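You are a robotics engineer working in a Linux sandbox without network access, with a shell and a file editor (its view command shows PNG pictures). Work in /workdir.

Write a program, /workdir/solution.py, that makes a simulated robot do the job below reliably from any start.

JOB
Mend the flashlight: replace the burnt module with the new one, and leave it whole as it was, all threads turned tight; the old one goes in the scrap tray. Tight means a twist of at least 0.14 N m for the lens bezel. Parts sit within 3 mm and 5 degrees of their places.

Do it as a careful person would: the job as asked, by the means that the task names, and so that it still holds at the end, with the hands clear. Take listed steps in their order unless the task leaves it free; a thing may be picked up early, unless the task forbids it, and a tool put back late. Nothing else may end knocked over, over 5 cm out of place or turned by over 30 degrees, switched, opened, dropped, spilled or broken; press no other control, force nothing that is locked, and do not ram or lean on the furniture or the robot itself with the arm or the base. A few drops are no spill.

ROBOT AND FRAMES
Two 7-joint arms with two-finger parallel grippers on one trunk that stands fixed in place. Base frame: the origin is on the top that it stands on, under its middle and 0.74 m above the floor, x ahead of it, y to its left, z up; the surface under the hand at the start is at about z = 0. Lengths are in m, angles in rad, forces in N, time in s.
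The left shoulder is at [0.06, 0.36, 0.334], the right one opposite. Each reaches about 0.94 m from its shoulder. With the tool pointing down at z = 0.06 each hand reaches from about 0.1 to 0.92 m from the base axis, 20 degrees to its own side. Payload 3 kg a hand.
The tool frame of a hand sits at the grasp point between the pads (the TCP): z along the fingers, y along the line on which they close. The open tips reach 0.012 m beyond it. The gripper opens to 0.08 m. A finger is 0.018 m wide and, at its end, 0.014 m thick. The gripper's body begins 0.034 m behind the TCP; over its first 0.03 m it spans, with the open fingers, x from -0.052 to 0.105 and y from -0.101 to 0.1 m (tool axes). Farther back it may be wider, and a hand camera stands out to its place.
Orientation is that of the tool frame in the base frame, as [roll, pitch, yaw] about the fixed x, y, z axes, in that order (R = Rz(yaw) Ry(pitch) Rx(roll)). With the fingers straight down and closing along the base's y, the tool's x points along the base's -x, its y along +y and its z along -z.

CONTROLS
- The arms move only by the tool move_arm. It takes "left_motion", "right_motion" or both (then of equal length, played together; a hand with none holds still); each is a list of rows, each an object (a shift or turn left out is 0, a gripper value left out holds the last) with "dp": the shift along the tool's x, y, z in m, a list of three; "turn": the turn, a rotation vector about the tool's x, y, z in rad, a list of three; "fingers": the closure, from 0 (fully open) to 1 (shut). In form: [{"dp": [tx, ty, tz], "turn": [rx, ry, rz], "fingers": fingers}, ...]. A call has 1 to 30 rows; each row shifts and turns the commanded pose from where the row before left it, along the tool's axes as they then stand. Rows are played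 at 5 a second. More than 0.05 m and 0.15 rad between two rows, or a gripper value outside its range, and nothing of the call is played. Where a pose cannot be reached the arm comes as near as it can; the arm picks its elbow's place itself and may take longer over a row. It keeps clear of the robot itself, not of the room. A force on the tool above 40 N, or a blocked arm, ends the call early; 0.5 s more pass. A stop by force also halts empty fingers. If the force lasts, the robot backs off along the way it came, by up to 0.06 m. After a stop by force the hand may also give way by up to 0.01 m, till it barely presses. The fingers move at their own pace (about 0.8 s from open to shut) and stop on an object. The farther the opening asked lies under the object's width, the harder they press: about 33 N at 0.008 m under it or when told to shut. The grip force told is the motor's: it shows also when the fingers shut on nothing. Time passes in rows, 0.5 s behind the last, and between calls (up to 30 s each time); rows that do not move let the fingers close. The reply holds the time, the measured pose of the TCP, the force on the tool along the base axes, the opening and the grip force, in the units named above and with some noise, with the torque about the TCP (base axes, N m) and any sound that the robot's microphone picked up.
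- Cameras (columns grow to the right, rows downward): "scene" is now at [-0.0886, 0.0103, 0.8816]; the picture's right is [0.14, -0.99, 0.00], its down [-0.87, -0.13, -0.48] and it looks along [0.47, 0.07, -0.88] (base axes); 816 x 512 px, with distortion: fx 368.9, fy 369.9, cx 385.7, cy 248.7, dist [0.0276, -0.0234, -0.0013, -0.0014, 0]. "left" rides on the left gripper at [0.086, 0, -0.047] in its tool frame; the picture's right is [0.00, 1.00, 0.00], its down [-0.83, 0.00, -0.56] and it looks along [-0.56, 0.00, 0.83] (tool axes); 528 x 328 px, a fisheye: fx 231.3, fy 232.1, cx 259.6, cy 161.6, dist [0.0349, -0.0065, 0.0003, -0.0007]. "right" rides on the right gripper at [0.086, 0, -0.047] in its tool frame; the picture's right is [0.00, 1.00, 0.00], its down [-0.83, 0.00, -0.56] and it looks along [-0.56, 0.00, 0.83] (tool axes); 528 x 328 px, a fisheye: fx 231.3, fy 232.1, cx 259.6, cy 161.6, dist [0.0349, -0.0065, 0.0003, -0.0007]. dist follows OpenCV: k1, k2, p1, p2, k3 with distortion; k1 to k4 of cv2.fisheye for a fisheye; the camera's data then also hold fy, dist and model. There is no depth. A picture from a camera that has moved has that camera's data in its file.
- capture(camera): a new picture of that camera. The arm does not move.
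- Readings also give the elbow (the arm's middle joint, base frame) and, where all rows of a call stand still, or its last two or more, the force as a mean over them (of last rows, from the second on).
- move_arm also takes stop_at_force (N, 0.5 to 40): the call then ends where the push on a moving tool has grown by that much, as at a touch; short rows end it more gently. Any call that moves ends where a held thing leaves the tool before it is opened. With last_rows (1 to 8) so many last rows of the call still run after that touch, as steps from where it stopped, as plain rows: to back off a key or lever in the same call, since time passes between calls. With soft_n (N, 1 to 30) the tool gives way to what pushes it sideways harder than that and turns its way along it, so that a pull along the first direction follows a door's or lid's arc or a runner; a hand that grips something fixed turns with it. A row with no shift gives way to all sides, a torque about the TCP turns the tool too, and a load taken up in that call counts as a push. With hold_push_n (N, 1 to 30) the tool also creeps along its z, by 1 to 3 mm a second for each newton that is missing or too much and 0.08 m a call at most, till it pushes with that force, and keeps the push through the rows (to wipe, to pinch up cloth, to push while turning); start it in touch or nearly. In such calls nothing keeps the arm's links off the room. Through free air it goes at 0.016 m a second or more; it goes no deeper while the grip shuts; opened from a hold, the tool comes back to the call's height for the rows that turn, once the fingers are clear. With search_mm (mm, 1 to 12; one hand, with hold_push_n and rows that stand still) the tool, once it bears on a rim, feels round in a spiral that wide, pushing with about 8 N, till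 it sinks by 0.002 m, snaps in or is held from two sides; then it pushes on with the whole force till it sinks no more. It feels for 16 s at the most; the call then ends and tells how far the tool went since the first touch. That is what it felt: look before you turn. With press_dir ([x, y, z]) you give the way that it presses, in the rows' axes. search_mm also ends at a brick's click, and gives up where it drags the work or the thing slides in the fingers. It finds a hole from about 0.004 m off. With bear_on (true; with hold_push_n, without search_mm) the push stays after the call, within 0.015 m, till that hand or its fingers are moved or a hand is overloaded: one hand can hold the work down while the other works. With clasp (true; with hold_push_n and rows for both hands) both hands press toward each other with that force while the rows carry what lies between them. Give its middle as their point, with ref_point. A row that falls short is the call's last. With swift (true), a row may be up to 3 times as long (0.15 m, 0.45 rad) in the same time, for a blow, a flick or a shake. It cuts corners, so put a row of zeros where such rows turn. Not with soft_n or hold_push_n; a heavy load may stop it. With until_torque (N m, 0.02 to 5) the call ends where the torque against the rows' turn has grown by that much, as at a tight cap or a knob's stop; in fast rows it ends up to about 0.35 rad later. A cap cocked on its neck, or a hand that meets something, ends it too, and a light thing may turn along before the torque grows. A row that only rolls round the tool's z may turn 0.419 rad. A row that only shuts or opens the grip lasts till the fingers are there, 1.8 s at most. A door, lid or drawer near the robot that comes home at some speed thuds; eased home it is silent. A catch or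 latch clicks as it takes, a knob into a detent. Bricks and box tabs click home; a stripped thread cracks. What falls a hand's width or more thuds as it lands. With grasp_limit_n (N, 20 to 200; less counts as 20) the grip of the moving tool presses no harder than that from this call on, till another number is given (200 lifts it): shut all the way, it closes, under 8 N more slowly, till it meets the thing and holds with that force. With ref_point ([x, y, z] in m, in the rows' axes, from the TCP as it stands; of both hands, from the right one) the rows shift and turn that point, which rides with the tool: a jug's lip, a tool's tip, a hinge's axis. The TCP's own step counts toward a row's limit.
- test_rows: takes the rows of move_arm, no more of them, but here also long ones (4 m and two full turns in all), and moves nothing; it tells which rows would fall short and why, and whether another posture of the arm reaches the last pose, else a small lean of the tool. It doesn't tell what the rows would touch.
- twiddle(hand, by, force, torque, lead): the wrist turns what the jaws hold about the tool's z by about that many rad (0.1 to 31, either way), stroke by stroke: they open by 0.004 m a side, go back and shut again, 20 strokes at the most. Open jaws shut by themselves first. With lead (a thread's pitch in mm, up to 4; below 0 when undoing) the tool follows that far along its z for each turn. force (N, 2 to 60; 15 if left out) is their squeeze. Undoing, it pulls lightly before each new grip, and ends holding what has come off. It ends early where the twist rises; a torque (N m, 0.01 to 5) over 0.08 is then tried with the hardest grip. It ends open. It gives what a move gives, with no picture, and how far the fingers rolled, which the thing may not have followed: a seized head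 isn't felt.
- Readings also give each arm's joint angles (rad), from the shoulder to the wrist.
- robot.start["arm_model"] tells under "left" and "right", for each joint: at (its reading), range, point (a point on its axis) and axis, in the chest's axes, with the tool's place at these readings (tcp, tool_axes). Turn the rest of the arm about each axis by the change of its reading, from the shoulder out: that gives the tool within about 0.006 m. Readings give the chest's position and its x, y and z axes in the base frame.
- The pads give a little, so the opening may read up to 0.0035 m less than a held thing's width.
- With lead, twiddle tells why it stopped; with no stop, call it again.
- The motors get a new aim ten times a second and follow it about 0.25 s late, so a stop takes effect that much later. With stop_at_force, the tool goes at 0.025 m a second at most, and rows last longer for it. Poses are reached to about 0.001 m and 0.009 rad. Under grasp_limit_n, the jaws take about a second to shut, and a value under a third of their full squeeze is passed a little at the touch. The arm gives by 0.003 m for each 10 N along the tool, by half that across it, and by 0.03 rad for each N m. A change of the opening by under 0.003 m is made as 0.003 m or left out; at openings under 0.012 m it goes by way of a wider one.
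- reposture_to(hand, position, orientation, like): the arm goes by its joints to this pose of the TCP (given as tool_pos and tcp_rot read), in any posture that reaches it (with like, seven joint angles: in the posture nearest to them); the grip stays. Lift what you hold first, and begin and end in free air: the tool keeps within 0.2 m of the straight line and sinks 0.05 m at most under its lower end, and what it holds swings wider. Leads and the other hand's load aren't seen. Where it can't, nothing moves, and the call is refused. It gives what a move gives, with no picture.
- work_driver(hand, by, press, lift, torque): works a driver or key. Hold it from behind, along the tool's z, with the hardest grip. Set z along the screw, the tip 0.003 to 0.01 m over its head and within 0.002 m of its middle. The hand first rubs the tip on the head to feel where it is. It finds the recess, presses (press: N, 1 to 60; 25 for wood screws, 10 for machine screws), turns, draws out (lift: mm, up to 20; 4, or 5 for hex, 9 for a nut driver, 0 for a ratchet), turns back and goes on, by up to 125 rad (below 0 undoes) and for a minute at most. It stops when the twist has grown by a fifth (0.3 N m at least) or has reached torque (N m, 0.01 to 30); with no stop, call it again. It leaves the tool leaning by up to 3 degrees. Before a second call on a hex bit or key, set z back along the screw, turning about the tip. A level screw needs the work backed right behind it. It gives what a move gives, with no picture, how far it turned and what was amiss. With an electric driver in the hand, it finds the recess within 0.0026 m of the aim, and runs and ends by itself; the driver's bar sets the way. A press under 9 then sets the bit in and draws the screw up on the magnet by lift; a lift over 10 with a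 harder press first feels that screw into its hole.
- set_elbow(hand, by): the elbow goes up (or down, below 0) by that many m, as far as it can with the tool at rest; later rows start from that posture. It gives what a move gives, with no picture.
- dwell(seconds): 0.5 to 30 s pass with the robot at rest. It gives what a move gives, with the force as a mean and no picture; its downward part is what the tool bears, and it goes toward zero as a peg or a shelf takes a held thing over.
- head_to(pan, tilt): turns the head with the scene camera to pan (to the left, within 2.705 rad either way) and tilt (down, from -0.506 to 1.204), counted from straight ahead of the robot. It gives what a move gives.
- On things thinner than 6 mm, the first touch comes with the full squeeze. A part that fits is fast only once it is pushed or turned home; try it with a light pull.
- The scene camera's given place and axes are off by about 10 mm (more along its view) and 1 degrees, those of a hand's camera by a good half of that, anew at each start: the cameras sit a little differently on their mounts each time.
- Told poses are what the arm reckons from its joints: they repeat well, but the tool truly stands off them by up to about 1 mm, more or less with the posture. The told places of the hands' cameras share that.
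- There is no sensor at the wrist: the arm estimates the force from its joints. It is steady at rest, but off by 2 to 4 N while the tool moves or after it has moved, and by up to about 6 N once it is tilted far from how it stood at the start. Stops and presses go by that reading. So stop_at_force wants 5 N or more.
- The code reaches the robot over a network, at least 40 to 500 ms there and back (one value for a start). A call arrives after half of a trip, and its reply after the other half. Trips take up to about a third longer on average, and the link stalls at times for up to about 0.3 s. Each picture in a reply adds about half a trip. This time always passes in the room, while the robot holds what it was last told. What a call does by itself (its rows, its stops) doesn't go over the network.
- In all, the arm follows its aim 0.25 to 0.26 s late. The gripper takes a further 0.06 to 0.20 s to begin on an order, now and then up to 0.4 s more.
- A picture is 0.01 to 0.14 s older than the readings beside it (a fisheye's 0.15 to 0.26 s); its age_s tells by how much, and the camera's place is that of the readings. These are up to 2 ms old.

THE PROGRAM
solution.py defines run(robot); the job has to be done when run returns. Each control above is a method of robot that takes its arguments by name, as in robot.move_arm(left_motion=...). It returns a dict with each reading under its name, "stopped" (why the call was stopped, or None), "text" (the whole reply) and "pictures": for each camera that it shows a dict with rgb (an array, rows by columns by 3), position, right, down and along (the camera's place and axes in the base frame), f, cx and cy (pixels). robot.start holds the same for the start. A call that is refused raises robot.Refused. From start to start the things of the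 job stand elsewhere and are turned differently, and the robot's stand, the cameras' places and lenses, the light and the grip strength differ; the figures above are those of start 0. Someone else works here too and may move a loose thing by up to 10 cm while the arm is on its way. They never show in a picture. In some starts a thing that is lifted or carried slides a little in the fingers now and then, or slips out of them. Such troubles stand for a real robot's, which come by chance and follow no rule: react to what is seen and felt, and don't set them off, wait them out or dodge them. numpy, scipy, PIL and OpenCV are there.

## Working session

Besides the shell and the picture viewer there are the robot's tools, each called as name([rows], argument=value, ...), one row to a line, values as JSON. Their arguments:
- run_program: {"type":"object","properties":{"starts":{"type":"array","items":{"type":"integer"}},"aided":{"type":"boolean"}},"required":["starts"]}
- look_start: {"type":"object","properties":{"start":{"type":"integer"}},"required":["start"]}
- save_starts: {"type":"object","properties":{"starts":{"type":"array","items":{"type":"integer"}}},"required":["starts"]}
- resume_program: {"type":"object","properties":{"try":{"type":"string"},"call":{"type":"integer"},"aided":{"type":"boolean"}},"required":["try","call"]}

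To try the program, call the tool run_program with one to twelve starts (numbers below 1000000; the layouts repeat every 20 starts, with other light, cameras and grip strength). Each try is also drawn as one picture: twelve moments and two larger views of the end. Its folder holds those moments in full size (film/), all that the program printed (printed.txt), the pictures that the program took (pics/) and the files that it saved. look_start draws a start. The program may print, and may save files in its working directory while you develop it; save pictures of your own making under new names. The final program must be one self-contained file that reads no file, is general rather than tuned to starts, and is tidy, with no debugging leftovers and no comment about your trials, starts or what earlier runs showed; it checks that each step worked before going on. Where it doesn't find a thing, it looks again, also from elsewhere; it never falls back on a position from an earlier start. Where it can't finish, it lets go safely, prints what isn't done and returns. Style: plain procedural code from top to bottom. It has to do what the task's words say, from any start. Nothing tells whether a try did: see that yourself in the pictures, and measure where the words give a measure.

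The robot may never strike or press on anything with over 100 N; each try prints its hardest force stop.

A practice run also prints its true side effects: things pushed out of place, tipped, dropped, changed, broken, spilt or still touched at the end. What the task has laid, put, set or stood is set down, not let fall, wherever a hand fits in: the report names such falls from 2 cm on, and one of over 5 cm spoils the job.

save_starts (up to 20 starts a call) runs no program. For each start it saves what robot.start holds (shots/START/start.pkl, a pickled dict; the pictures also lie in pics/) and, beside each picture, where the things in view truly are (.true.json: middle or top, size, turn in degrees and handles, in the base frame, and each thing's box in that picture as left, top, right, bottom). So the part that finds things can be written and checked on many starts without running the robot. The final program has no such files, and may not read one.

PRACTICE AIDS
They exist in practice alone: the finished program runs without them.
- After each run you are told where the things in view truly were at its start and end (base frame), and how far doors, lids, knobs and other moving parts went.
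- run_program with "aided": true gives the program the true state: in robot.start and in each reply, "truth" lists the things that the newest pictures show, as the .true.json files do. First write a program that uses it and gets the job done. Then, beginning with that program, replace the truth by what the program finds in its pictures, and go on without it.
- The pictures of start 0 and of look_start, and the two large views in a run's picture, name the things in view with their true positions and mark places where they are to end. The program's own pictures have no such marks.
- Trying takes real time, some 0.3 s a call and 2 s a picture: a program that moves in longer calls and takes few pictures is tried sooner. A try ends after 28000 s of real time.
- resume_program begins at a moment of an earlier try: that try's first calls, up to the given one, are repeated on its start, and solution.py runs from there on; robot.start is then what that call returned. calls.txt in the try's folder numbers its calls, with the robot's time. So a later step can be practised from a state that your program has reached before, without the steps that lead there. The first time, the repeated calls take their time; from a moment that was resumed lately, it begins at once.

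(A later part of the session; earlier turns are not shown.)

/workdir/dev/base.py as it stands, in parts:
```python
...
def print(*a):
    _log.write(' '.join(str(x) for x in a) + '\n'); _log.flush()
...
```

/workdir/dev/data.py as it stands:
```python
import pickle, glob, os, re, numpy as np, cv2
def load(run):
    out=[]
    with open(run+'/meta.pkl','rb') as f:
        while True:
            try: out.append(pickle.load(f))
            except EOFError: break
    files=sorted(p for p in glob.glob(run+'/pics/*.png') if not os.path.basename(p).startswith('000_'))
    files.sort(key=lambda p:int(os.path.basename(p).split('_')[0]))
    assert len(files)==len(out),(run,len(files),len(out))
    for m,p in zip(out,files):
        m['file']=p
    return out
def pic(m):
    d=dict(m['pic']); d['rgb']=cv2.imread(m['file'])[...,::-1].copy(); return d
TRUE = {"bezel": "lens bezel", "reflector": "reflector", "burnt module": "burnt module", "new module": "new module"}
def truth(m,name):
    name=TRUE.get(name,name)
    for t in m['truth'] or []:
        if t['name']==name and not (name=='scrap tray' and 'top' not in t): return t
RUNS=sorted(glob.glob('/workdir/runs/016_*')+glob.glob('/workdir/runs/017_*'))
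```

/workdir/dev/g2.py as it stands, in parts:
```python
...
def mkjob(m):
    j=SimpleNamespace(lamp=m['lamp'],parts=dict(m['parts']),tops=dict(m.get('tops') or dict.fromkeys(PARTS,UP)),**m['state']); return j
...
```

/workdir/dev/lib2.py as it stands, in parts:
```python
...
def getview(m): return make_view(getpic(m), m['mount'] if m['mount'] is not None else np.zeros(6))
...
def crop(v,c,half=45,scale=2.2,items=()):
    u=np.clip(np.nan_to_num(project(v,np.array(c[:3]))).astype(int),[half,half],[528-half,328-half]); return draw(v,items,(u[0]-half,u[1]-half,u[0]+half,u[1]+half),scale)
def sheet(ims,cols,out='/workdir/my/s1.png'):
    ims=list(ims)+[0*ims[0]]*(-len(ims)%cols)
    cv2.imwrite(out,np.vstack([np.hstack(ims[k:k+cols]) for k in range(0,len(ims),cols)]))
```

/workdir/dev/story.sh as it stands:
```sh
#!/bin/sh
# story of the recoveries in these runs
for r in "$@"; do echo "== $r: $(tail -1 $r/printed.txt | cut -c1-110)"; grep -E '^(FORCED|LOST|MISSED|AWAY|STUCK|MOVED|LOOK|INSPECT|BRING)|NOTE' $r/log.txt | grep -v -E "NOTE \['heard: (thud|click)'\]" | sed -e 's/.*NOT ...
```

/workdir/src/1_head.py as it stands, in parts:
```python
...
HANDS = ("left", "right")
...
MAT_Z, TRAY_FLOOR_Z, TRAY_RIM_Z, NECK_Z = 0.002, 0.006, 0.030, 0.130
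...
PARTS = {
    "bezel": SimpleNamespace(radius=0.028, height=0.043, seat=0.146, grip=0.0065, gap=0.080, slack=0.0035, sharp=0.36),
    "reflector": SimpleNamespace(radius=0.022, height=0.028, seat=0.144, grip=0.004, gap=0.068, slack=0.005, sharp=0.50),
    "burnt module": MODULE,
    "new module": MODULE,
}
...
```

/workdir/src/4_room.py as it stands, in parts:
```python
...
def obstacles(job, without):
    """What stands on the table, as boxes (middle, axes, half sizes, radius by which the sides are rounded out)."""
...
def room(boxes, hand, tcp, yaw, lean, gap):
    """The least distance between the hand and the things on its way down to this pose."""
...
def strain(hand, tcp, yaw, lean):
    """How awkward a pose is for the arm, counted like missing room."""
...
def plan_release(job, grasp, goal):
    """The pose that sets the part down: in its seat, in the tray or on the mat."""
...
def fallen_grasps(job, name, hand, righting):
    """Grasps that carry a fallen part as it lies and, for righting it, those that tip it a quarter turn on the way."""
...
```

```bash
cd /workdir/src; cat 6_job.py
```

```text
# ---------------------------------------------------------------- carrying parts

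FEELING_ROUND = np.vstack([[0.0, 0.0], 0.0016 * circle(6), 0.0032 * circle(10), [[0.005, 0.0], [-0.005, 0.0]]])


def grip(job, grasp):
    """Shuts the fingers and notes the width; tells if they hold the part. On its hollow ends they may sink in."""
    part = PARTS[grasp.name]
    set_gap(job, grasp.hand, 0.0)
    felt = job.reading[grasp.hand + "_gripper_width"]
    grasp.width = np.clip(felt, part.height - 0.01, part.height) if abs(grasp.top[1]) > 0.7 else 2 * part.radius
    return holds(job, grasp.hand, grasp.width)


def take(job, grasp):
    """Goes over a part, looks whether it is still there and grips it; tells if it holds it."""
    name, hand, angles = grasp.name, grasp.hand, (grasp.yaw, grasp.lean)
    expected, top = job.parts[name], job.tops[name]
    set_gap(job, hand, PARTS[name].gap)
    if on_lamp(job, name):
        grasp.tcp = at_height(job.lamp_for[hand], grasp.tcp[2])
    elif travel(job, hand, above(grasp, HOVER), *angles):
        if not see_again(job, hand, name):
            look_round(job, hand, name)
        if apart(job.parts[name], expected) > 0.004 or job.tops[name] @ top < 0.98:
            dev("MOVED", name, expected, job.parts[name])  # DEV
            return False
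        grasp.tcp = grasp.tcp + job.parts[name] - expected
    if not travel(job, hand, above(grasp, HOVER), *angles):
        dev("AWAY", name, tool_pose(job, hand)[0], above(grasp, HOVER))  # DEV
        job.failed_poses.append(grasp)
        return False
    move(job, hand, above(grasp, 0.04), *angles, step=0.015)
    if not move(job, hand, grasp.tcp, *angles, step=0.005, stop_at_force=10):
        settle(job, hand, grasp.tcp, *angles)
        if grip(job, grasp):
            job.held = grasp
            return True
    dev("MISSED", name, tool_pose(job, hand)[0], job.reading[hand + "_gripper_width"])  # DEV
    job.failed_poses.append(grasp)
    set_gap(job, hand, PARTS[name].gap)
    look_round(job, hand, name)
    return False


def lower(job, release, shifts, slack):
    """Lowers the held part until it bears, and feels its way in by these shifts if it bears too high."""
    hand, angles, width = release.hand, (release.yaw, release.lean), job.held.width
    clear = 0.03
    for shift in shifts:
        tcp = release.tcp + spin(release.yaw)[:, :2] @ shift
        move(job, hand, tcp + clear * UP, *angles, step=0.005)
        settle(job, hand, tcp + clear * UP, *angles)
        if not holds(job, hand, width):
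            return False
        move(job, hand, tcp - slack * UP, *angles, step=0.003, stop_at_force=7)
        left = tool_pose(job, hand)[0][2] - tcp[2]
        dev("DOWN", job.held.name, shift, left)  # DEV
        if left < slack or not holds(job, hand, width):
            return holds(job, hand, width)
        clear = left + 0.002
        move(job, hand, tcp + clear * UP, *angles, step=0.005)
    return False


def put(job, goal):
    """Carries the held part to its goal and sets it down there, or on the mat if it won't go in; tells where it went."""
    grasp = job.held
    name, hand = grasp.name, grasp.hand
    job.lamp = job.lamp_for[hand]
    for _ in range(6):
        release = plan_release(job, grasp, goal)
        target, angles = release.middle, (release.yaw, release.lean)
        dev("PUT", name, goal, release.tcp, np.array(angles), release.room, release.merit)  # DEV
        if goal == "tray" and travel(job, hand, above(release, 0.12), *angles):
            if not see_tray(job, [look(job, hand)], target, 0.15):
                any(see_tray(job, [overlook(job, hand, overview)], job.lamp, 0.28) for overview in OVERVIEWS[:2])
            if apart(job.tray, target) > 0.01:
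                continue
        arrived = holds(job, hand, grasp.width) and travel(job, hand, release.tcp + 0.045 * UP, *angles)
        down = arrived and (lower(job, release, FEELING_ROUND, PARTS[name].slack) if goal == "flashlight"
                            else lower(job, release, FEELING_ROUND[:1], 0.008))
        if down or not holds(job, hand, grasp.width):
            position, axes = tool_pose(job, hand)
            top = axes @ grasp.top
            job.held, job.tops[name] = None, unit(top * ([0, 0, 1] if abs(top[2]) > 0.6 else [1, 1, 0]))
            job.parts[name] = (at_height(job.lamp, PARTS[name].seat) if apart(position, job.lamp) < 0.02
                               else resting(job, name, position + axes @ grasp.inside, job.tops[name]))
            if not down: dev("LOST", name, position)  # DEV
            set_gap(job, hand, PARTS[name].gap if down else 0.08)
            if down:
                move(job, hand, above(release, HOVER), *angles, step=0.02)
            return goal if down else None
        if not arrived:
            job.failed_poses.append(release)
        elif goal == "mat":
            job.bare[apart(job.mat, target) < 0.07] = 0.0
        elif goal == "flashlight":
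            goal = "mat"
    raise Unfinished(f"the {name} could not be set down")


def is_placed(job, hand, name, goal):
    """Looks whether a part that has just been let go stands where it should."""
    if goal != "flashlight":
        if not see_again(job, hand, name):
            look_round(job, hand, name)
        return in_tray(job, job.parts[name]) == (goal == "tray")
    view, outline = look_at_lamp(job, hand), LIP if name == "bezel" else OUTLINES[name][0]
    score = match(view, outline, search(view, outline, job.parts[name], 0.003, 0.001))
    dev("SEATED", name, score)  # DEV
    return score > 0.5


def bring(job, name, goal):
    """Takes a part to its goal; one that has fallen over is stood up on the mat first, unless it is scrap."""
    job.step = (name, goal)  # DEV
    for _ in range(16):
        righting = goal != "tray" and not upright(job, name)
        grasp = plan_grasp(job, name, "mat" if righting else goal)
        dev("BRING", name, goal, grasp.hand, grasp.tcp, grasp.yaw, grasp.lean, grasp.last_lean, grasp.room, grasp.merit)  # DEV
        if grasp.room < -0.01:
            raise Unfinished(f"there is no room to take the {name}")
        if not take(job, grasp):
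            continue
        reached = put(job, "mat" if righting else goal)
        if reached is None:
            if not on_lamp(job, name):
                look_round(job, grasp.hand, name)
        elif righting or reached != goal:
            if not inspect(job, name, job.parts[name]):
                look_round(job, grasp.hand, name)
        elif is_placed(job, grasp.hand, name, goal):
            return
    raise Unfinished(f"the {name} could not be brought to the {goal}")


# ---------------------------------------------------------------- turning the bezel

def come_round_bezel(job, wrist, z):
    hand = job.turner
    yaw = middle_yaw(hand, job.lamp) + wrist
    set_gap(job, hand, 0.08)
    if (not travel(job, hand, at_height(job.lamp_for[hand], z + 0.04), yaw)
            or move(job, hand, at_height(job.lamp_for[hand], z), yaw, step=0.005, stop_at_force=10)):
        raise Unfinished("the hand could not get round the bezel")


def regrip(job, wrist, z, **options):
    hand = job.turner
    set_gap(job, hand, 0.072)
    roll(job, hand, wrist_angle(job, hand) - wrist, z, 0.4)
    settle(job, hand, at_height(job.lamp_for[hand], z), middle_yaw(hand, job.lamp) + wrist)
    set_gap(job, hand, 0.0, **options)
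    if not holds(job, hand, 2 * PARTS["bezel"].radius):
        raise Unfinished("the bezel could not be gripped")


def unscrew(job):
    """Turns the bezel off its thread, following the thread's rise, until it is seen to stand higher."""
    hand, part = job.turner, PARTS["bezel"]
    job.whole_height = bezel_height(job, hand)
    z = BEZEL_TIGHT_Z + part.grip
    for strokes in (math.ceil(THREAD_ANGLE / STROKE) + 1, 3, 3):
        come_round_bezel(job, -STROKE / 2, z)
        for _ in range(strokes):
            regrip(job, -STROKE / 2, z)
            z = min(z + THREAD_PITCH * STROKE / (2 * math.pi), part.seat + part.grip)
            roll(job, hand, -STROKE, z, 0.3)
        set_gap(job, hand, 0.08)
        risen = bezel_height(job, hand) - job.whole_height
        dev("RISEN", job.whole_height, risen)  # DEV
        if risen > 0.003:
            return
    raise Unfinished("the bezel did not come loose")


def tighten(job):
    """Leans on the thread's stop in small steps; tells if the twist rose clearly and fell again on letting go.
    Both margins are wider than the error of the arm's torque reading."""
    hand = job.turner
    set_gap(job, hand, 0.072)
    free = job.reading[hand + "_moment"][2]
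    set_gap(job, hand, 0.0, grasp_limit_n=200)
    z = tool_pose(job, hand)[0][2]
    for _ in range(16):
        roll(job, hand, 0.012, z, 0.012)
        twist = job.reading[hand + "_moment"][2]
        if twist - free > 0.6:
            break
    set_gap(job, hand, 0.072)
    dev("TIGHTEN", twist - free, twist - job.reading[hand + "_moment"][2])  # DEV
    return twist - free > 0.6 and twist - job.reading[hand + "_moment"][2] > 0.35


def screw_on(job):
    """Runs the bezel down with a light grip, which slips before the thread can suffer, then turns it tight."""
    hand, part = job.turner, PARTS["bezel"]
    z = part.seat + part.grip
    come_round_bezel(job, STROKE / 2, z)
    turned = 0.0
    for _ in range(12):
        regrip(job, STROKE / 2, z, grasp_limit_n=20)
        lead = THREAD_PITCH * min(STROKE, max(0.0, THREAD_ANGLE - turned)) / (2 * math.pi)
        stopped = roll(job, hand, STROKE, z - lead - 0.0005, 0.25 if turned + STROKE < THREAD_ANGLE - 1 else 0.1, until_torque=0.45)
        turned += STROKE / 2 - wrist_angle(job, hand)
        z = part.seat + part.grip - THREAD_PITCH * min(turned, THREAD_ANGLE) / (2 * math.pi)
        dev("TURNED", turned, stopped)  # DEV
        if turned > THREAD_ANGLE - 2.0 and (stopped or turned > THREAD_ANGLE) and tighten(job):
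            break
    else:
        raise Unfinished("the bezel did not turn tight")
    set_gap(job, hand, 0.08)
    proud = bezel_height(job, hand) - job.whole_height
    dev("PROUD", proud)  # DEV
    if proud > 0.0025:
        raise Unfinished("the bezel is tight but stands higher than it did")


# ---------------------------------------------------------------- the job

def let_go(job):
    """Sets down what is held, opens both hands and takes them away, the one at work first."""
    steps = [(put, "mat")] if job.held else []
    for hand in sorted(HANDS, key=lambda hand: abs(tool_pose(job, hand)[0][1])):
        steps += [(set_gap, hand, 0.08), (rest, hand)]
    for step, *arguments in steps:
        try:
            step(job, *arguments)
        except (Unfinished, job.robot.Refused) as trouble:
            print("While letting go:", trouble)


def run(robot):
    job = SimpleNamespace(robot=robot, reading=robot.start, mounts={}, first_views={}, lamp=None, lamp_for={}, parts={}, tops=dict.fromkeys(PARTS, UP), cartons=[], failed_poses=[], held=None)
    steps = [("find the things", survey),
             ("unscrew the bezel", unscrew),
             ("lay the bezel aside", bring, "bezel", "mat"),
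             ("lay the reflector aside", bring, "reflector", "mat"),
             ("put the burnt module in the scrap tray", bring, "burnt module", "tray"),
             ("seat the new module", bring, "new module", "flashlight"),
             ("seat the reflector", bring, "reflector", "flashlight"),
             ("set the bezel on", bring, "bezel", "flashlight"),
             ("screw the bezel tight", screw_on)]
    for done, (_, step, *arguments) in enumerate(steps):
        try:
            step(job, *arguments)
        except (Unfinished, robot.Refused) as trouble:
            print(f"Stopped because {trouble}. Not done: " + ", ".join(words for words, *_ in steps[done:]) + ".")
            break
    else:
        print("The flashlight is mended and the burnt module is in the scrap tray.")
    let_go(job)
```

```bash
cd /workdir; W=130 dev/story.sh runs/024_start23 runs/024_start28 | head -150
```

```text
== runs/024_start23: Stopped because the new module could not be brought to the flashlight. Not done: seat the new module, seat the
LOST reflector [ 0.3245 -0.03 0.2215]
BRING reflector mat left [ 0.3246 -0.0298 0.148 ] 4.5379 0.0 0.0 0.018 0.018
FORCED ('new module', 'flashlight') [ 0.3727 -0.0918 0.2256]
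LOST new module [ 0.3725 -0.0916 0.2251]
LOOK ROUND new module
INSPECT new module [ 0.3716 -0.0768 0.013 ] [-0.7753 0.6316 0. ] 0.0333 0.22888382
INSPECT new module [ 0.4346 -0.1948 0.013 ] [-0.5676 0.8233 0. ] 0.072 0.79605216
BRING new module flashlight right [ 0.4346 -0.1948 0.021 ] 6.8868 0.0 0.0 0.0119 0.0098
INSPECT new module [0.2349 0.0697 0.013 ] [-0.0799 0.9968 0. ] -1.0814 0.8548718
BRING new module flashlight right [0.2349 0.0697 0.021 ] 3.2216 0.0 0.0 0.0317 0.0287
INSPECT new module [0.234 0.0699 0.013 ] [0.04 0.9992 0. ] -1.0733 0.8365924
BRING new module flashlight right [0.234 0.0699 0.021 ] 3.1016 0.0 0.0 0.0316 0.0289
INSPECT new module [0.2352 0.0706 0.013 ] [-0.0799 0.9968 0. ] -1.1135 0.8099528
BRING new module flashlight right [0.2352 0.0706 0.021 ] 3.2216 0.0 0.0 0.0313 0.0287
INSPECT new module [0.2352 0.0696 0.013 ] [-0.04 0.9992 0. ] -1.0875 0.8398184
BRING new module flashlight right [0.2352 0.0696 0.021 ] 3.1816 0.0 0.0 0.0327 0.0288
INSPECT new module [0.2352 0.0701 0.013 ] [-0.04 0.9992 0. ] -1.1053 0.82613057
BRING new module flashlight right [0.2352 0.0701 0.021 ] 3.1816 0.0 0.0 0.0327 0.0288
INSPECT new module [0.2352 0.0698 0.013 ] [-0.0799 0.9968 0. ] -1.1195 0.8402288
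BRING new module flashlight right [0.2352 0.0698 0.021 ] 3.2216 0.0 0.0 0.0313 0.0287
INSPECT new module [0.2345 0.0701 0.013 ] [-0.04 0.9992 0. ] -1.0927 0.82817173
BRING new module flashlight right [0.2345 0.0701 0.021 ] 3.1816 0.0 0.0 0.0322 0.0288
INSPECT new module [0.2358 0.0701 0.013 ] [-0.04 0.9992 0. ] -1.0858 0.8186775
BRING new module flashlight right [0.2358 0.0701 0.021 ] 3.1816 0.0 0.0 0.033 0.0288
INSPECT new module [0.2364 0.0701 0.013 ] [-0.04 0.9992 0. ] -1.1076 0.8326473
BRING new module flashlight right [0.2364 0.0701 0.021 ] 3.1816 0.0 0.0 0.033 0.0288
INSPECT new module [0.2357 0.0688 0.013 ] [-0.04 0.9992 0. ] -1.0912 0.84436744
BRING new module flashlight right [0.2357 0.0688 0.021 ] 3.1816 0.0 0.0 0.033 0.0288
INSPECT new module [0.2348 0.0697 0.013 ] [-0.04 0.9992 0. ] -1.1057 0.81607896
BRING new module flashlight right [0.2348 0.0697 0.021 ] 3.1816 0.0 0.0 0.0324 0.0288
INSPECT new module [0.2331 0.0695 0.013 ] [-0.04 0.9992 0. ] -1.0831 0.82781935
BRING new module flashlight right [0.2331 0.0695 0.021 ] 3.1816 0.0 0.0 0.0308 0.0288
INSPECT new module [0.2353 0.0699 0.013 ] [-0.04 0.9992 0. ] -1.12 0.8347907
BRING new module flashlight right [0.2353 0.0699 0.021 ] 3.1816 0.0 0.0 0.0328 0.0288
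INSPECT new module [0.2331 0.0702 0.013 ] [-0.04 0.9992 0. ] -1.0856 0.8264815
BRING new module flashlight right [0.2331 0.0702 0.021 ] 3.1816 0.0 0.0 0.0309 0.0288
INSPECT new module [0.2347 0.07 0.013 ] [-0.0799 0.9968 0. ] -1.1034 0.8380194
== runs/024_start28: Stopped because the reflector could not be brought to the flashlight. Not done: seat the reflector, set the be
FORCED ('reflector', 'flashlight') [0.39 0.0268 0.2248]
LOST reflector [0.3905 0.0273 0.2247]
LOOK ROUND reflector
INSPECT reflector [0.3429 0.0655 0.024 ] [0.465 0.8853 0. ] 0.0 0.7959754
BRING reflector flashlight left [0.3445 0.0685 0.0312] 4.2288 -0.44 0.66 -0.0058 0.0035
MISSED reflector [0.3487 0.0752 0.0443] 0.068
LOOK ROUND reflector
INSPECT reflector [0.3429 0.0655 0.024 ] [0.465 0.8853 0. ] 1.0 0.80407876
BRING reflector flashlight right [0.3452 0.0699 0.0303] 1.0872 0.66 -0.44 -0.0026 0.0206
MISSED reflector [0.3481 0.0787 0.0424] 0.068
LOOK ROUND reflector
INSPECT reflector [0.3429 0.0655 0.024 ] [0.465 0.8853 0. ] 1.0 0.80054814
BRING reflector flashlight right [0.3452 0.0699 0.0303] 1.0872 0.66 -0.44 -0.0026 0.0006
MISSED reflector [0.3491 0.0784 0.0419] 0.068
LOOK ROUND reflector
INSPECT reflector [ 0.3609 -0.1845 0.024 ] [-0.9755 0.22 0. ] -0.1596 0.18358164
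INSPECT reflector [0.3429 0.0655 0.024 ] [0.4292 0.9032 0. ] 0.7345 0.78014183
BRING reflector flashlight right [0.3444 0.0686 0.0312] 4.2688 -0.44 0.66 -0.0054 -0.0135
MISSED reflector [0.3465 0.0748 0.0436] 0.068
LOOK ROUND reflector
INSPECT reflector [0.3429 0.0655 0.024 ] [0.4292 0.9032 0. ] 0.8098 0.7756925
BRING reflector flashlight left [0.3444 0.0686 0.0312] 4.2688 -0.44 0.66 -0.0054 -0.0143
MISSED reflector [0.3473 0.0741 0.0437] 0.068
LOOK ROUND reflector
INSPECT reflector [0.3429 0.0645 0.024 ] [0.3726 0.928 0. ] 0.9981 0.795903
BRING reflector flashlight left [0.3442 0.0677 0.0312] 4.3306 -0.44 0.66 -0.0051 -0.0325
MISSED reflector [0.345 0.0732 0.0451] 0.068
LOOK ROUND reflector
INSPECT reflector [0.3419 0.0635 0.024 ] [0.2972 0.9548 0. ] 0.9321 0.80570143
BRING reflector flashlight right [0.3434 0.0682 0.0303] 1.269 0.66 -0.44 -0.0037 -0.0257
MISSED reflector [0.3474 0.0779 0.0451] 0.068
LOOK ROUND reflector
INSPECT reflector [0.3429 0.0635 0.024 ] [0.2972 0.9548 0. ] 0.7922 0.78217983
BRING reflector flashlight right [0.3439 0.0668 0.0312] 4.4106 -0.44 0.66 -0.0023 -0.0293
MISSED reflector [0.3453 0.0728 0.0447] 0.068
LOOK ROUND reflector
INSPECT reflector [0.3419 0.0635 0.024 ] [0.3352 0.9422 0. ] 1.0 0.7615869
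BRING reflector flashlight right [0.3436 0.0682 0.0303] 1.229 0.66 -0.44 -0.0034 -0.044
MISSED reflector [0.3471 0.079 0.0443] 0.068
LOOK ROUND reflector
INSPECT reflector [0.3419 0.0635 0.024 ] [0.3352 0.9422 0. ] 1.0 0.7493372
BRING reflector flashlight left [0.3431 0.0667 0.0312] 4.3706 -0.44 0.66 -0.0047 -0.0504
MISSED reflector [0.3458 0.0732 0.0449] 0.068
LOOK ROUND reflector
INSPECT reflector [0.3419 0.0635 0.024 ] [0.2972 0.9548 0. ] 0.9992 0.75519395
BRING reflector flashlight right [0.3429 0.0668 0.0312] 4.4106 -0.44 0.66 -0.0023 -0.0495
MOVED reflector [0.3419 0.0635 0.024 ] [0.3429 0.0675 0.024 ]
BRING reflector flashlight right [0.3396 0.0686 0.0312] 2.8398 0.45 0.45 -0.0072 -0.053
MOVED reflector [0.3429 0.0675 0.024 ] [0.3419 0.0635 0.024 ]
BRING reflector flashlight right [0.3429 0.0668 0.0312] 4.4106 -0.44 0.66 -0.0023 -0.0495
MISSED reflector [0.3461 0.0757 0.0446] 0.0678
LOOK ROUND reflector
INSPECT reflector [0.3419 0.0635 0.024 ] [0.2972 0.9548 0. ] 1.0 0.75506115
BRING reflector flashlight left [0.3429 0.0668 0.0312] 4.4106 -0.44 0.66 -0.0023 -0.0565
MISSED reflector [0.3454 0.0749 0.0446] 0.068
LOOK ROUND reflector
INSPECT reflector [0.3419 0.0635 0.024 ] [0.22 0.9755 0. ] 0.9968 0.7642157
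BRING reflector flashlight right [0.343 0.0683 0.0303] 1.349 0.66 -0.44 -0.0014 -0.0519
MISSED reflector [0.3459 0.0786 0.0453] 0.068
LOOK ROUND reflector
INSPECT reflector [0.3419 0.0635 0.024 ] [0.22 0.9755 0. ] 0.9992 0.760103
```

```bash
cd /workdir; W=130 dev/story.sh runs/024_start29 runs/024_start0 runs/024_start26 | head -90; cat dev/g2.py; cat dev/lib2.py
```

```text
== runs/024_start29: Stopped because the new module could not be brought to the flashlight. Not done: seat the new module, seat the
FORCED ('bezel', 'mat') [ 0.351 -0.1214 0.2246]
LOST bezel [ 0.3509 -0.1221 0.2243]
LOOK ROUND bezel
INSPECT bezel [ 0.3482 -0.1082 0.0235] [0. 0. 1.] 0.3495 0.5418226
BRING bezel mat left [ 0.3482 -0.1082 0.0312] 4.1888 0.15 0.15 0.0332 0.0267
FORCED ('new module', 'flashlight') [ 0.287 -0.05 0.224]
LOST new module [ 0.287 -0.0499 0.224 ]
LOOK ROUND new module
INSPECT new module [ 0.2972 -0.0472 0.013 ] [0.04 0.9992 0. ] 0.0477 0.31809434
INSPECT new module [ 0.3002 -0.1602 0.013 ] [-0.7614 0.6483 0. ] 0.1568 0.80205816
BRING new module flashlight left [ 0.2994 -0.1611 0.0209] 4.007 0.15 0.15 0.0147 0.0114
INSPECT new module [ 0.4133 -0.0803 0.013 ] [-0.1413 0.99 0. ] -1.1396 0.8305742
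BRING new module flashlight left [ 0.4145 -0.0801 0.0209] 0.1418 0.15 0.15 0.0262 0.0214
INSPECT new module [ 0.4154 -0.0806 0.013 ] [-0.1413 0.99 0. ] -1.1723 0.74093026
BRING new module flashlight left [ 0.4166 -0.0804 0.0209] 0.1418 0.15 0.15 0.0267 0.0219
INSPECT new module [ 0.4153 -0.0804 0.013 ] [-0.1197 0.9928 0. ] -1.1653 0.76667947
BRING new module flashlight left [ 0.4165 -0.0803 0.0209] 0.12 0.15 0.15 0.0269 0.0221
INSPECT new module [ 0.4153 -0.0806 0.013 ] [-0.1413 0.99 0. ] -1.1433 0.76378435
BRING new module flashlight left [ 0.4165 -0.0804 0.0209] 0.1418 0.15 0.15 0.0268 0.022
INSPECT new module [ 0.4165 -0.0799 0.013 ] [-0.1413 0.99 0. ] -1.0336 0.7840074
BRING new module flashlight left [ 0.4177 -0.0797 0.0209] 0.1418 0.15 0.15 0.0258 0.021
INSPECT new module [ 0.4148 -0.0798 0.013 ] [-0.1413 0.99 0. ] -1.0212 0.7707066
BRING new module flashlight left [ 0.416 -0.0797 0.0209] 0.1418 0.15 0.15 0.0273 0.0224
INSPECT new module [ 0.4145 -0.0808 0.013 ] [-0.1016 0.9948 0. ] -1.0235 0.775723
BRING new module flashlight left [ 0.4156 -0.0807 0.0209] 0.1018 0.15 0.15 0.0253 0.0206
INSPECT new module [ 0.4167 -0.0801 0.013 ] [-0.1593 0.9872 0. ] -1.0346 0.7590918
BRING new module flashlight left [ 0.4179 -0.0799 0.0209] 0.16 0.15 0.15 0.0255 0.0207
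INSPECT new module [ 0.4159 -0.0805 0.013 ] [-0.1593 0.9872 0. ] -1.0343 0.7680464
BRING new module flashlight left [ 0.4171 -0.0803 0.0209] 0.16 0.15 0.15 0.0262 0.0214
INSPECT new module [ 0.4174 -0.0815 0.013 ] [-0.1016 0.9948 0. ] -1.2116 0.7740307
BRING new module flashlight left [ 0.4186 -0.0814 0.0209] 0.1018 0.15 0.15 0.0252 0.0204
INSPECT new module [ 0.4163 -0.0809 0.013 ] [-0.1016 0.9948 0. ] -1.0602 0.7126188
BRING new module flashlight left [ 0.4175 -0.0808 0.0209] 0.1018 0.15 0.15 0.0262 0.0214
INSPECT new module [ 0.4149 -0.081 0.013 ] [-0.1413 0.99 0. ] -1.2317 0.8015773
BRING new module flashlight left [ 0.4161 -0.0809 0.0209] 0.1418 0.15 0.15 0.0271 0.0223
INSPECT new module [ 0.4151 -0.0812 0.013 ] [-0.1016 0.9948 0. ] -1.1508 0.75686187
BRING new module flashlight left [ 0.4163 -0.0811 0.0209] 0.1018 0.15 0.15 0.0259 0.0211
INSPECT new module [ 0.4172 -0.0817 0.013 ] [-0.1016 0.9948 0. ] -1.1761 0.74446064
BRING new module flashlight left [ 0.4184 -0.0816 0.0209] 0.1018 0.15 0.15 0.0253 0.0206
INSPECT new module [ 0.4162 -0.08 0.013 ] [-0.0799 0.9968 0. ] -1.0137 0.72032565
== runs/024_start0: Stopped because there is no room to take the burnt module. Not done: put the burnt module in the scrap tray, s
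FORCED ('burnt module', 'tray') [0.3401 0.0407 0.2245]
LOST burnt module [0.3569 0.1409 0.1499]
LOOK ROUND burnt module
INSPECT burnt module [ 0.5148 -0.1061 0.013 ] [0.7348 0.6783 0. ] 0.0587 0.6076751
BRING burnt module tray left [ 0.5123 -0.1085 0.0202] 3.887 0.45 0.45 -0.0091 -0.0642
MISSED burnt module [ 0.5104 -0.1131 0.0316] 0.044
LOOK ROUND burnt module
INSPECT burnt module [ 0.5138 -0.1061 0.013 ] [0.6783 0.7348 0. ] 1.0422 0.69425726
BRING burnt module tray left [ 0.5115 -0.1087 0.0202] 3.967 0.45 0.45 -0.0134 -0.1101
== runs/024_start26: Stopped because the new module was not found again. Not done: seat the new module, seat the reflector, set the
FORCED ('bezel', 'mat') [ 0.403 -0.0759 0.2259]
LOST bezel [ 0.403 -0.0757 0.2258]
LOOK ROUND bezel
INSPECT bezel [ 0.4692 -0.0007 0.03 ] [0.6483 0.7614 0. ] -0.1318 0.6541988
BRING bezel mat left [ 0.4669 -0.0033 0.0372] 0.8654 -0.44 0.66 0.0091 0.0399
INSPECT bezel [ 0.3457 -0.1034 0.0235] [0. 0. 1.] 0.378 0.5468263
BRING bezel mat left [ 0.3457 -0.1034 0.0312] 4.5379 0.15 0.15 0.0449 0.0269
FORCED ('new module', 'flashlight') [0.2905 0.0198 0.2249]
LOST new module [0.2906 0.0198 0.2257]
LOOK ROUND new module
INSPECT new module [0.3012 0.0023 0.013 ] [0. 1. 0.] 0.0 0.33148327
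INSPECT new module [ 0.3532 -0.0597 0.013 ] [-0.481 0.8767 0. ] 0.0264 0.24737622
INSPECT new module [0.4642 0.1033 0.017 ] [-0.5342 0.8453 0. ] -0.0026 0.5173289
INSPECT new module [ 0.3302 -0.1257 0.013 ] [0.2588 0.9659 0. ] 0.8424 0.36179575
INSPECT new module [0.4142 0.1443 0.017 ] [0.7999 0.6001 0. ] 0.1938 0.38365695
INSPECT new module [0.3012 0.0033 0.013 ] [0. 1. 0.] 0.0584 0.24491525
INSPECT new module [0.4642 0.1033 0.017 ] [-0.5342 0.8453 0. ] -0.0309 0.5224691
INSPECT new module [ 0.3722 -0.0737 0.013 ] [0.9968 0.0799 0. ] -0.0041 0.23040845
INSPECT new module [0.4092 0.1453 0.017 ] [0.9548 0.2972 0. ] 0.4959 0.38384923
NOTE ['left hand : row 2 (row 2: joint 1 at its end (1 is at the shoulder); short by 0.015 m and 0.0 rad)']
NOTE ['left hand : row 8 (row 8: joint 1 at its end (1 is at the shoulder); short by 0.003 m and 0.105 rad)']
NOTE ['left hand : row 2 (row 2: joint 1 at its end (1 is at the shoulder); short by 0.013 m and 0.07 rad)']
NOTE ['left hand : row 7 (row 7: joint 1 at its end (1 is at the shoulder); short by 0.003 m and 0.105 rad)']
NOTE ['left hand : row 2 (row 2: joint 1 at its end (1 is at the shoulder); short by 0.004 m and 0.035 rad)']
INSPECT new module [ 0.3482 -0.1237 0.013 ] [0.2588 0.9659 0. ] 0.0 0.2267325
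INSPECT new module [0.3132 0.0025 0.013 ] [-0.1197 0.9928 0. ] 0.0 0.25001884
from lib2 import *
import pickle
def mkjob(m):
    j=SimpleNamespace(lamp=m['lamp'],parts=dict(m['parts']),tops=dict(m.get('tops') or dict.fromkeys(PARTS,UP)),**m['state']); return j
log=[]
def dev(*a): log.append(a)
import lib2; lib2.dev=dev
if __name__=='__main__':
  G=pickle.load(open('groups.pkl','rb')); rng=np.random.default_rng(0)
  for run,n,t,g in sorted(G,key=lambda g:(g[1],g[2]['tilt'])):
    V=[getview(m) for m in g]; c=np.array(t['centre']); j=mkjob(g[0]); true=g[0]['tops'][n]
    ok=see_any_way(j,V,n,c+rng.uniform(-0.015,0.015,3),0.028,np.zeros(3)); _,_,_,m,top,rw,s=log[-1]
    if top@true<0: top=-top
    one=[]
    for v in V:
        k=mkjob(g[0]); see_any_way(k,[v],n,c+rng.uniform(-0.005,0.005,3),0.016,true); one.append('%.2f/%.0f/%.2f'%(log[-1][-1],1e3*apart(log[-1][3],c),abs(log[-1][4]@top)))
    print(run[-7:],n[:6],t['tilt'],ok,'%.2f'%s,'err %.0f'%(1e3*apart(m,c)),'right',*[round(match_mark(v,n,m,top),2) for v in V if match_mark(v,n,m,top)],'wrong',*[round(match_mark(v,n,m,-top),2) for v in V if match_mark(v,n,m,-top)],'|',*one)
import sys, glob
sys.path.insert(0,'/workdir/dev')
from data import load, pic, truth
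def dev(*a): pass
for _f in sorted(glob.glob('/workdir/src/[1-6]_*.py')): exec(compile(open(_f).read(),_f,'exec'))
def getpic(m):
    p=pic(m)
    for k in ('position','right','down','along'): p[k]=np.array(p[k],float)
    return p
def getview(m): return make_view(getpic(m), m['mount'] if m['mount'] is not None else np.zeros(6))
def draw(view, items, box=None, scale=3, gamma=0.6):
    im=(255*(view.picture['rgb'][...,::-1]/255.)**gamma).astype(np.uint8)
    x0,y0,x1,y1=box or (0,0,im.shape[1],im.shape[0])
    im=cv2.resize(im[y0:y1,x0:x1],None,fx=scale,fy=scale,interpolation=cv2.INTER_CUBIC)
    for px,col in items:
        for u,v in px:
            if np.isfinite(u): cv2.circle(im,(int(round(((u-x0+0.5)*scale-0.5)*16)),int(round(((v-y0+0.5)*scale-0.5)*16))),16,col,-1,cv2.LINE_AA,4)
    return im
def crop(v,c,half=45,scale=2.2,items=()):
    u=np.clip(np.nan_to_num(project(v,np.array(c[:3]))).astype(int),[half,half],[528-half,328-half]); return draw(v,items,(u[0]-half,u[1]-half,u[0]+half,u[1]+half),scale)
def sheet(ims,cols,out='/workdir/my/s1.png'):
    ims=list(ims)+[0*ims[0]]*(-len(ims)%cols)
    cv2.imwrite(out,np.vstack([np.hstack(ims[k:k+cols]) for k in range(0,len(ims),cols)]))
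```

```bash
cd /workdir/dev; cat > h1.py <<'EOF'
from g2 import *
import lib2, time
def fulljob(run,k=-1):
    M=load('/workdir/runs/'+run); m=M[k]; j=mkjob(m); j.failed_poses=[]; j.reading=m['read']
    bare=np.load('/workdir/runs/'+run+'/bare.npy'); shifts=0.01*(np.arange(61)-30)
    grid=np.stack(np.meshgrid(j.lamp[0]+shifts,j.lamp[1]+shifts,MAT_Z),-1)[:,:,0]
    j.mat,j.bare=grid.reshape(-1,3),0.01*distance_transform_edt(np.pad(bare,1))[1:-1,1:-1].ravel()
    return j
if __name__=='__main__':
  for run,n in [('024_start23','new module'),('024_start29','new module'),('024_start28','reflector')]:
    j=fulljob(run); print(run,j.lamp,j.tray.round(3),j.leaflet,{k:v.round(3) for k,v in j.parts.items()},j.tops[n].round(2))
    B=obstacles(j,n)
    for h in HANDS:
        for g in fallen_grasps(j,n,h,True):
            r=room(B,h,g.tcp,g.yaw,g.lean,PARTS[n].gap)
            if g.lean!=g.last_lean:
                rel=plan_release(j,g,'mat'); print('  ',h,round(g.yaw,2),g.lean,g.last_lean,'room %.3f strain %.3f'%(r,strain(h,g.tcp,g.yaw,g.lean)),'release %.3f %.3f'%(rel.merit,rel.room))
            elif r>0 and n=='reflector': print('     ',h,round(g.yaw,2),g.lean,'room %.3f'%r)
EOF
python3 h1.py
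```

```text
024_start23 [ 0.32463292 -0.03079936] [0.336 0.154 0.    1.749] [ 0.46060116 -0.02977007  0.          0.15523305] {'bezel': array([ 0.384, -0.219,  0.024]), 'reflector': array([ 0.264, -0.18 ,  0.016]), 'burnt module': array([0.335, 0.154, 0.017]), 'new module': array([0.235, 0.07 , 0.013])} [-0. -1.  0.]
   left -1.57 0.66 -0.44 room -0.013 strain 0.013 release -0.006 0.013
   left 1.57 -0.44 0.66 room -0.012 strain 0.072 release -0.016 0.008
   right -1.57 0.66 -0.44 room -0.013 strain 0.137 release -0.005 0.013
   right 1.57 -0.44 0.66 room -0.012 strain 0.012 release -0.003 0.023
024_start29 [0.32455097 0.01945606] [0.373 0.172 0.    1.473] [ 0.48133381  0.01984671  0.         -0.04668608] {'bezel': array([ 0.355, -0.141,  0.024]), 'reflector': array([ 0.245, -0.189,  0.016]), 'burnt module': array([0.369, 0.173, 0.017]), 'new module': array([ 0.414, -0.08 ,  0.013])} [ 0.17 -0.99  0.  ]
   left -1.4 0.66 -0.44 room -0.024 strain 0.013 release -0.004 0.012
   left 1.74 -0.44 0.66 room -0.019 strain 0.067 release -0.002 0.016
   right -1.4 0.66 -0.44 room -0.024 strain 0.104 release -0.006 0.010
   right 1.74 -0.44 0.66 room -0.019 strain 0.010 release -0.008 0.006
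024_start28 [ 0.32490851 -0.0304676 ] [0.321 0.148 0.    1.588] [ 0.46984198 -0.0304676   0.         -0.02052777] {'bezel': array([ 0.394, -0.21 ,  0.024]), 'reflector': array([0.342, 0.064, 0.024]), 'burnt module': array([0.322, 0.148, 0.017]), 'new module': array([ 0.325, -0.03 ,  0.131])} [0.26 0.97 0.  ]
   left 1.31 0.66 -0.44 room -0.001 strain 0.112 release 0.010 0.021
      left 4.45 0.0 room 0.010
      left 4.45 -0.15 room 0.007
      left 4.45 -0.3 room 0.004
   left 4.45 -0.44 0.66 room -0.001 strain 0.013 release 0.012 0.030
   right 1.31 0.66 -0.44 room -0.001 strain 0.014 release -0.005 0.013
      right 4.45 0.0 room 0.010
      right 4.45 -0.15 room 0.007
      right 4.45 -0.3 room 0.004
   right 4.45 -0.44 0.66 room -0.001 strain 0.049 release 0.002 0.019
```

```bash
cd /workdir; grep -n -B6 -m1 MISSED runs/024_start28/log.txt | cut -c1-260; cd dev; cat > h2.py <<'EOF'
from lib2 import *
M=load('/workdir/runs/024_start28')
k=[i for i,m in enumerate(M) if 'inspect' in m['tag']][:3]; k.append([i for i,m in enumerate(M) if 'see_again' in m['tag'] and i>k[0]][0])
print(k,[t for t in M[k[0]]['truth'] if t['name'] in ('reflector','scrap tray')])
sheet([crop(getview(M[i]),[0.343,0.065,0.024],110,2) for i in k],4)
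EOF
python3 h2.py
```

```text
240-   mv l 377.1 [0.3579, 0.0937, 0.0893] F [1.1, -0.3, 1.3] Mz 0.09 w 0.068 q [2.4, -0.5, -1.9, 2.7, -0.2, 0.2, -1.5]  
241-  pic left see_again/take new  [0.325, -0.03, 0.131] 0 | refl [0.342, 0.066, 0.024] 90 | lens [0.394, -0.21, 0.023] 0 | burn [0.322, 0.149, 0.017] 0
242-CYLINDER reflector 1 [0.3439 0.0675 0.024 ] [0.465  0.8853 0.    ] 0.67974955
243-   mv l 378.3 [0.3582, 0.0949, 0.0903] F [0.9, -1.2, -0.4] Mz -0.01 w 0.068 q [2.4, -0.5, -1.9, 2.7, -0.2, 0.2, -1.5]  
244-   mv l 379.4 [0.354, 0.0863, 0.0673] F [-0.4, 0.4, 2.5] Mz 0.2 w 0.068 q [2.5, -0.6, -2.1, 2.7, -0.2, 0.2, -1.5]  
245-   mv l 381.8 [0.3487, 0.0752, 0.0443] F [-0.2, -0.5, 3.4] Mz 0.02 w 0.068 q [2.7, -0.6, -2.2, 2.7, -0.2, 0.1, -1.4] STOP stopped in row 9 (left hand): the force on the tool changed by as much as was asked; the c 
246:MISSED reflector [0.3487 0.0752 0.0443] 0.068
[22, 23, 24, 25] [{'name': 'reflector', 'centre': [0.342, 0.066, 0.024], 'size': [0.044, 0.044, 0.028], 'yaw': 153.0, 'tilt': 90, 'foot_top_z': [-0.007, 0.054]}, {'name': 'scrap tray', 'top': [0.321, 0.149, 0.006], 'size': [0.114, 0.094], 'yaw': -89.0}, {'name': 'scrap tray', 'centre': [0.321, 0.149, 0.016], 'size': [0.12, 0.1, 0.028], 'yaw': -89.0, 'tilt': 0, 'foot_top_z': [0.002, 0.03]}]
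```

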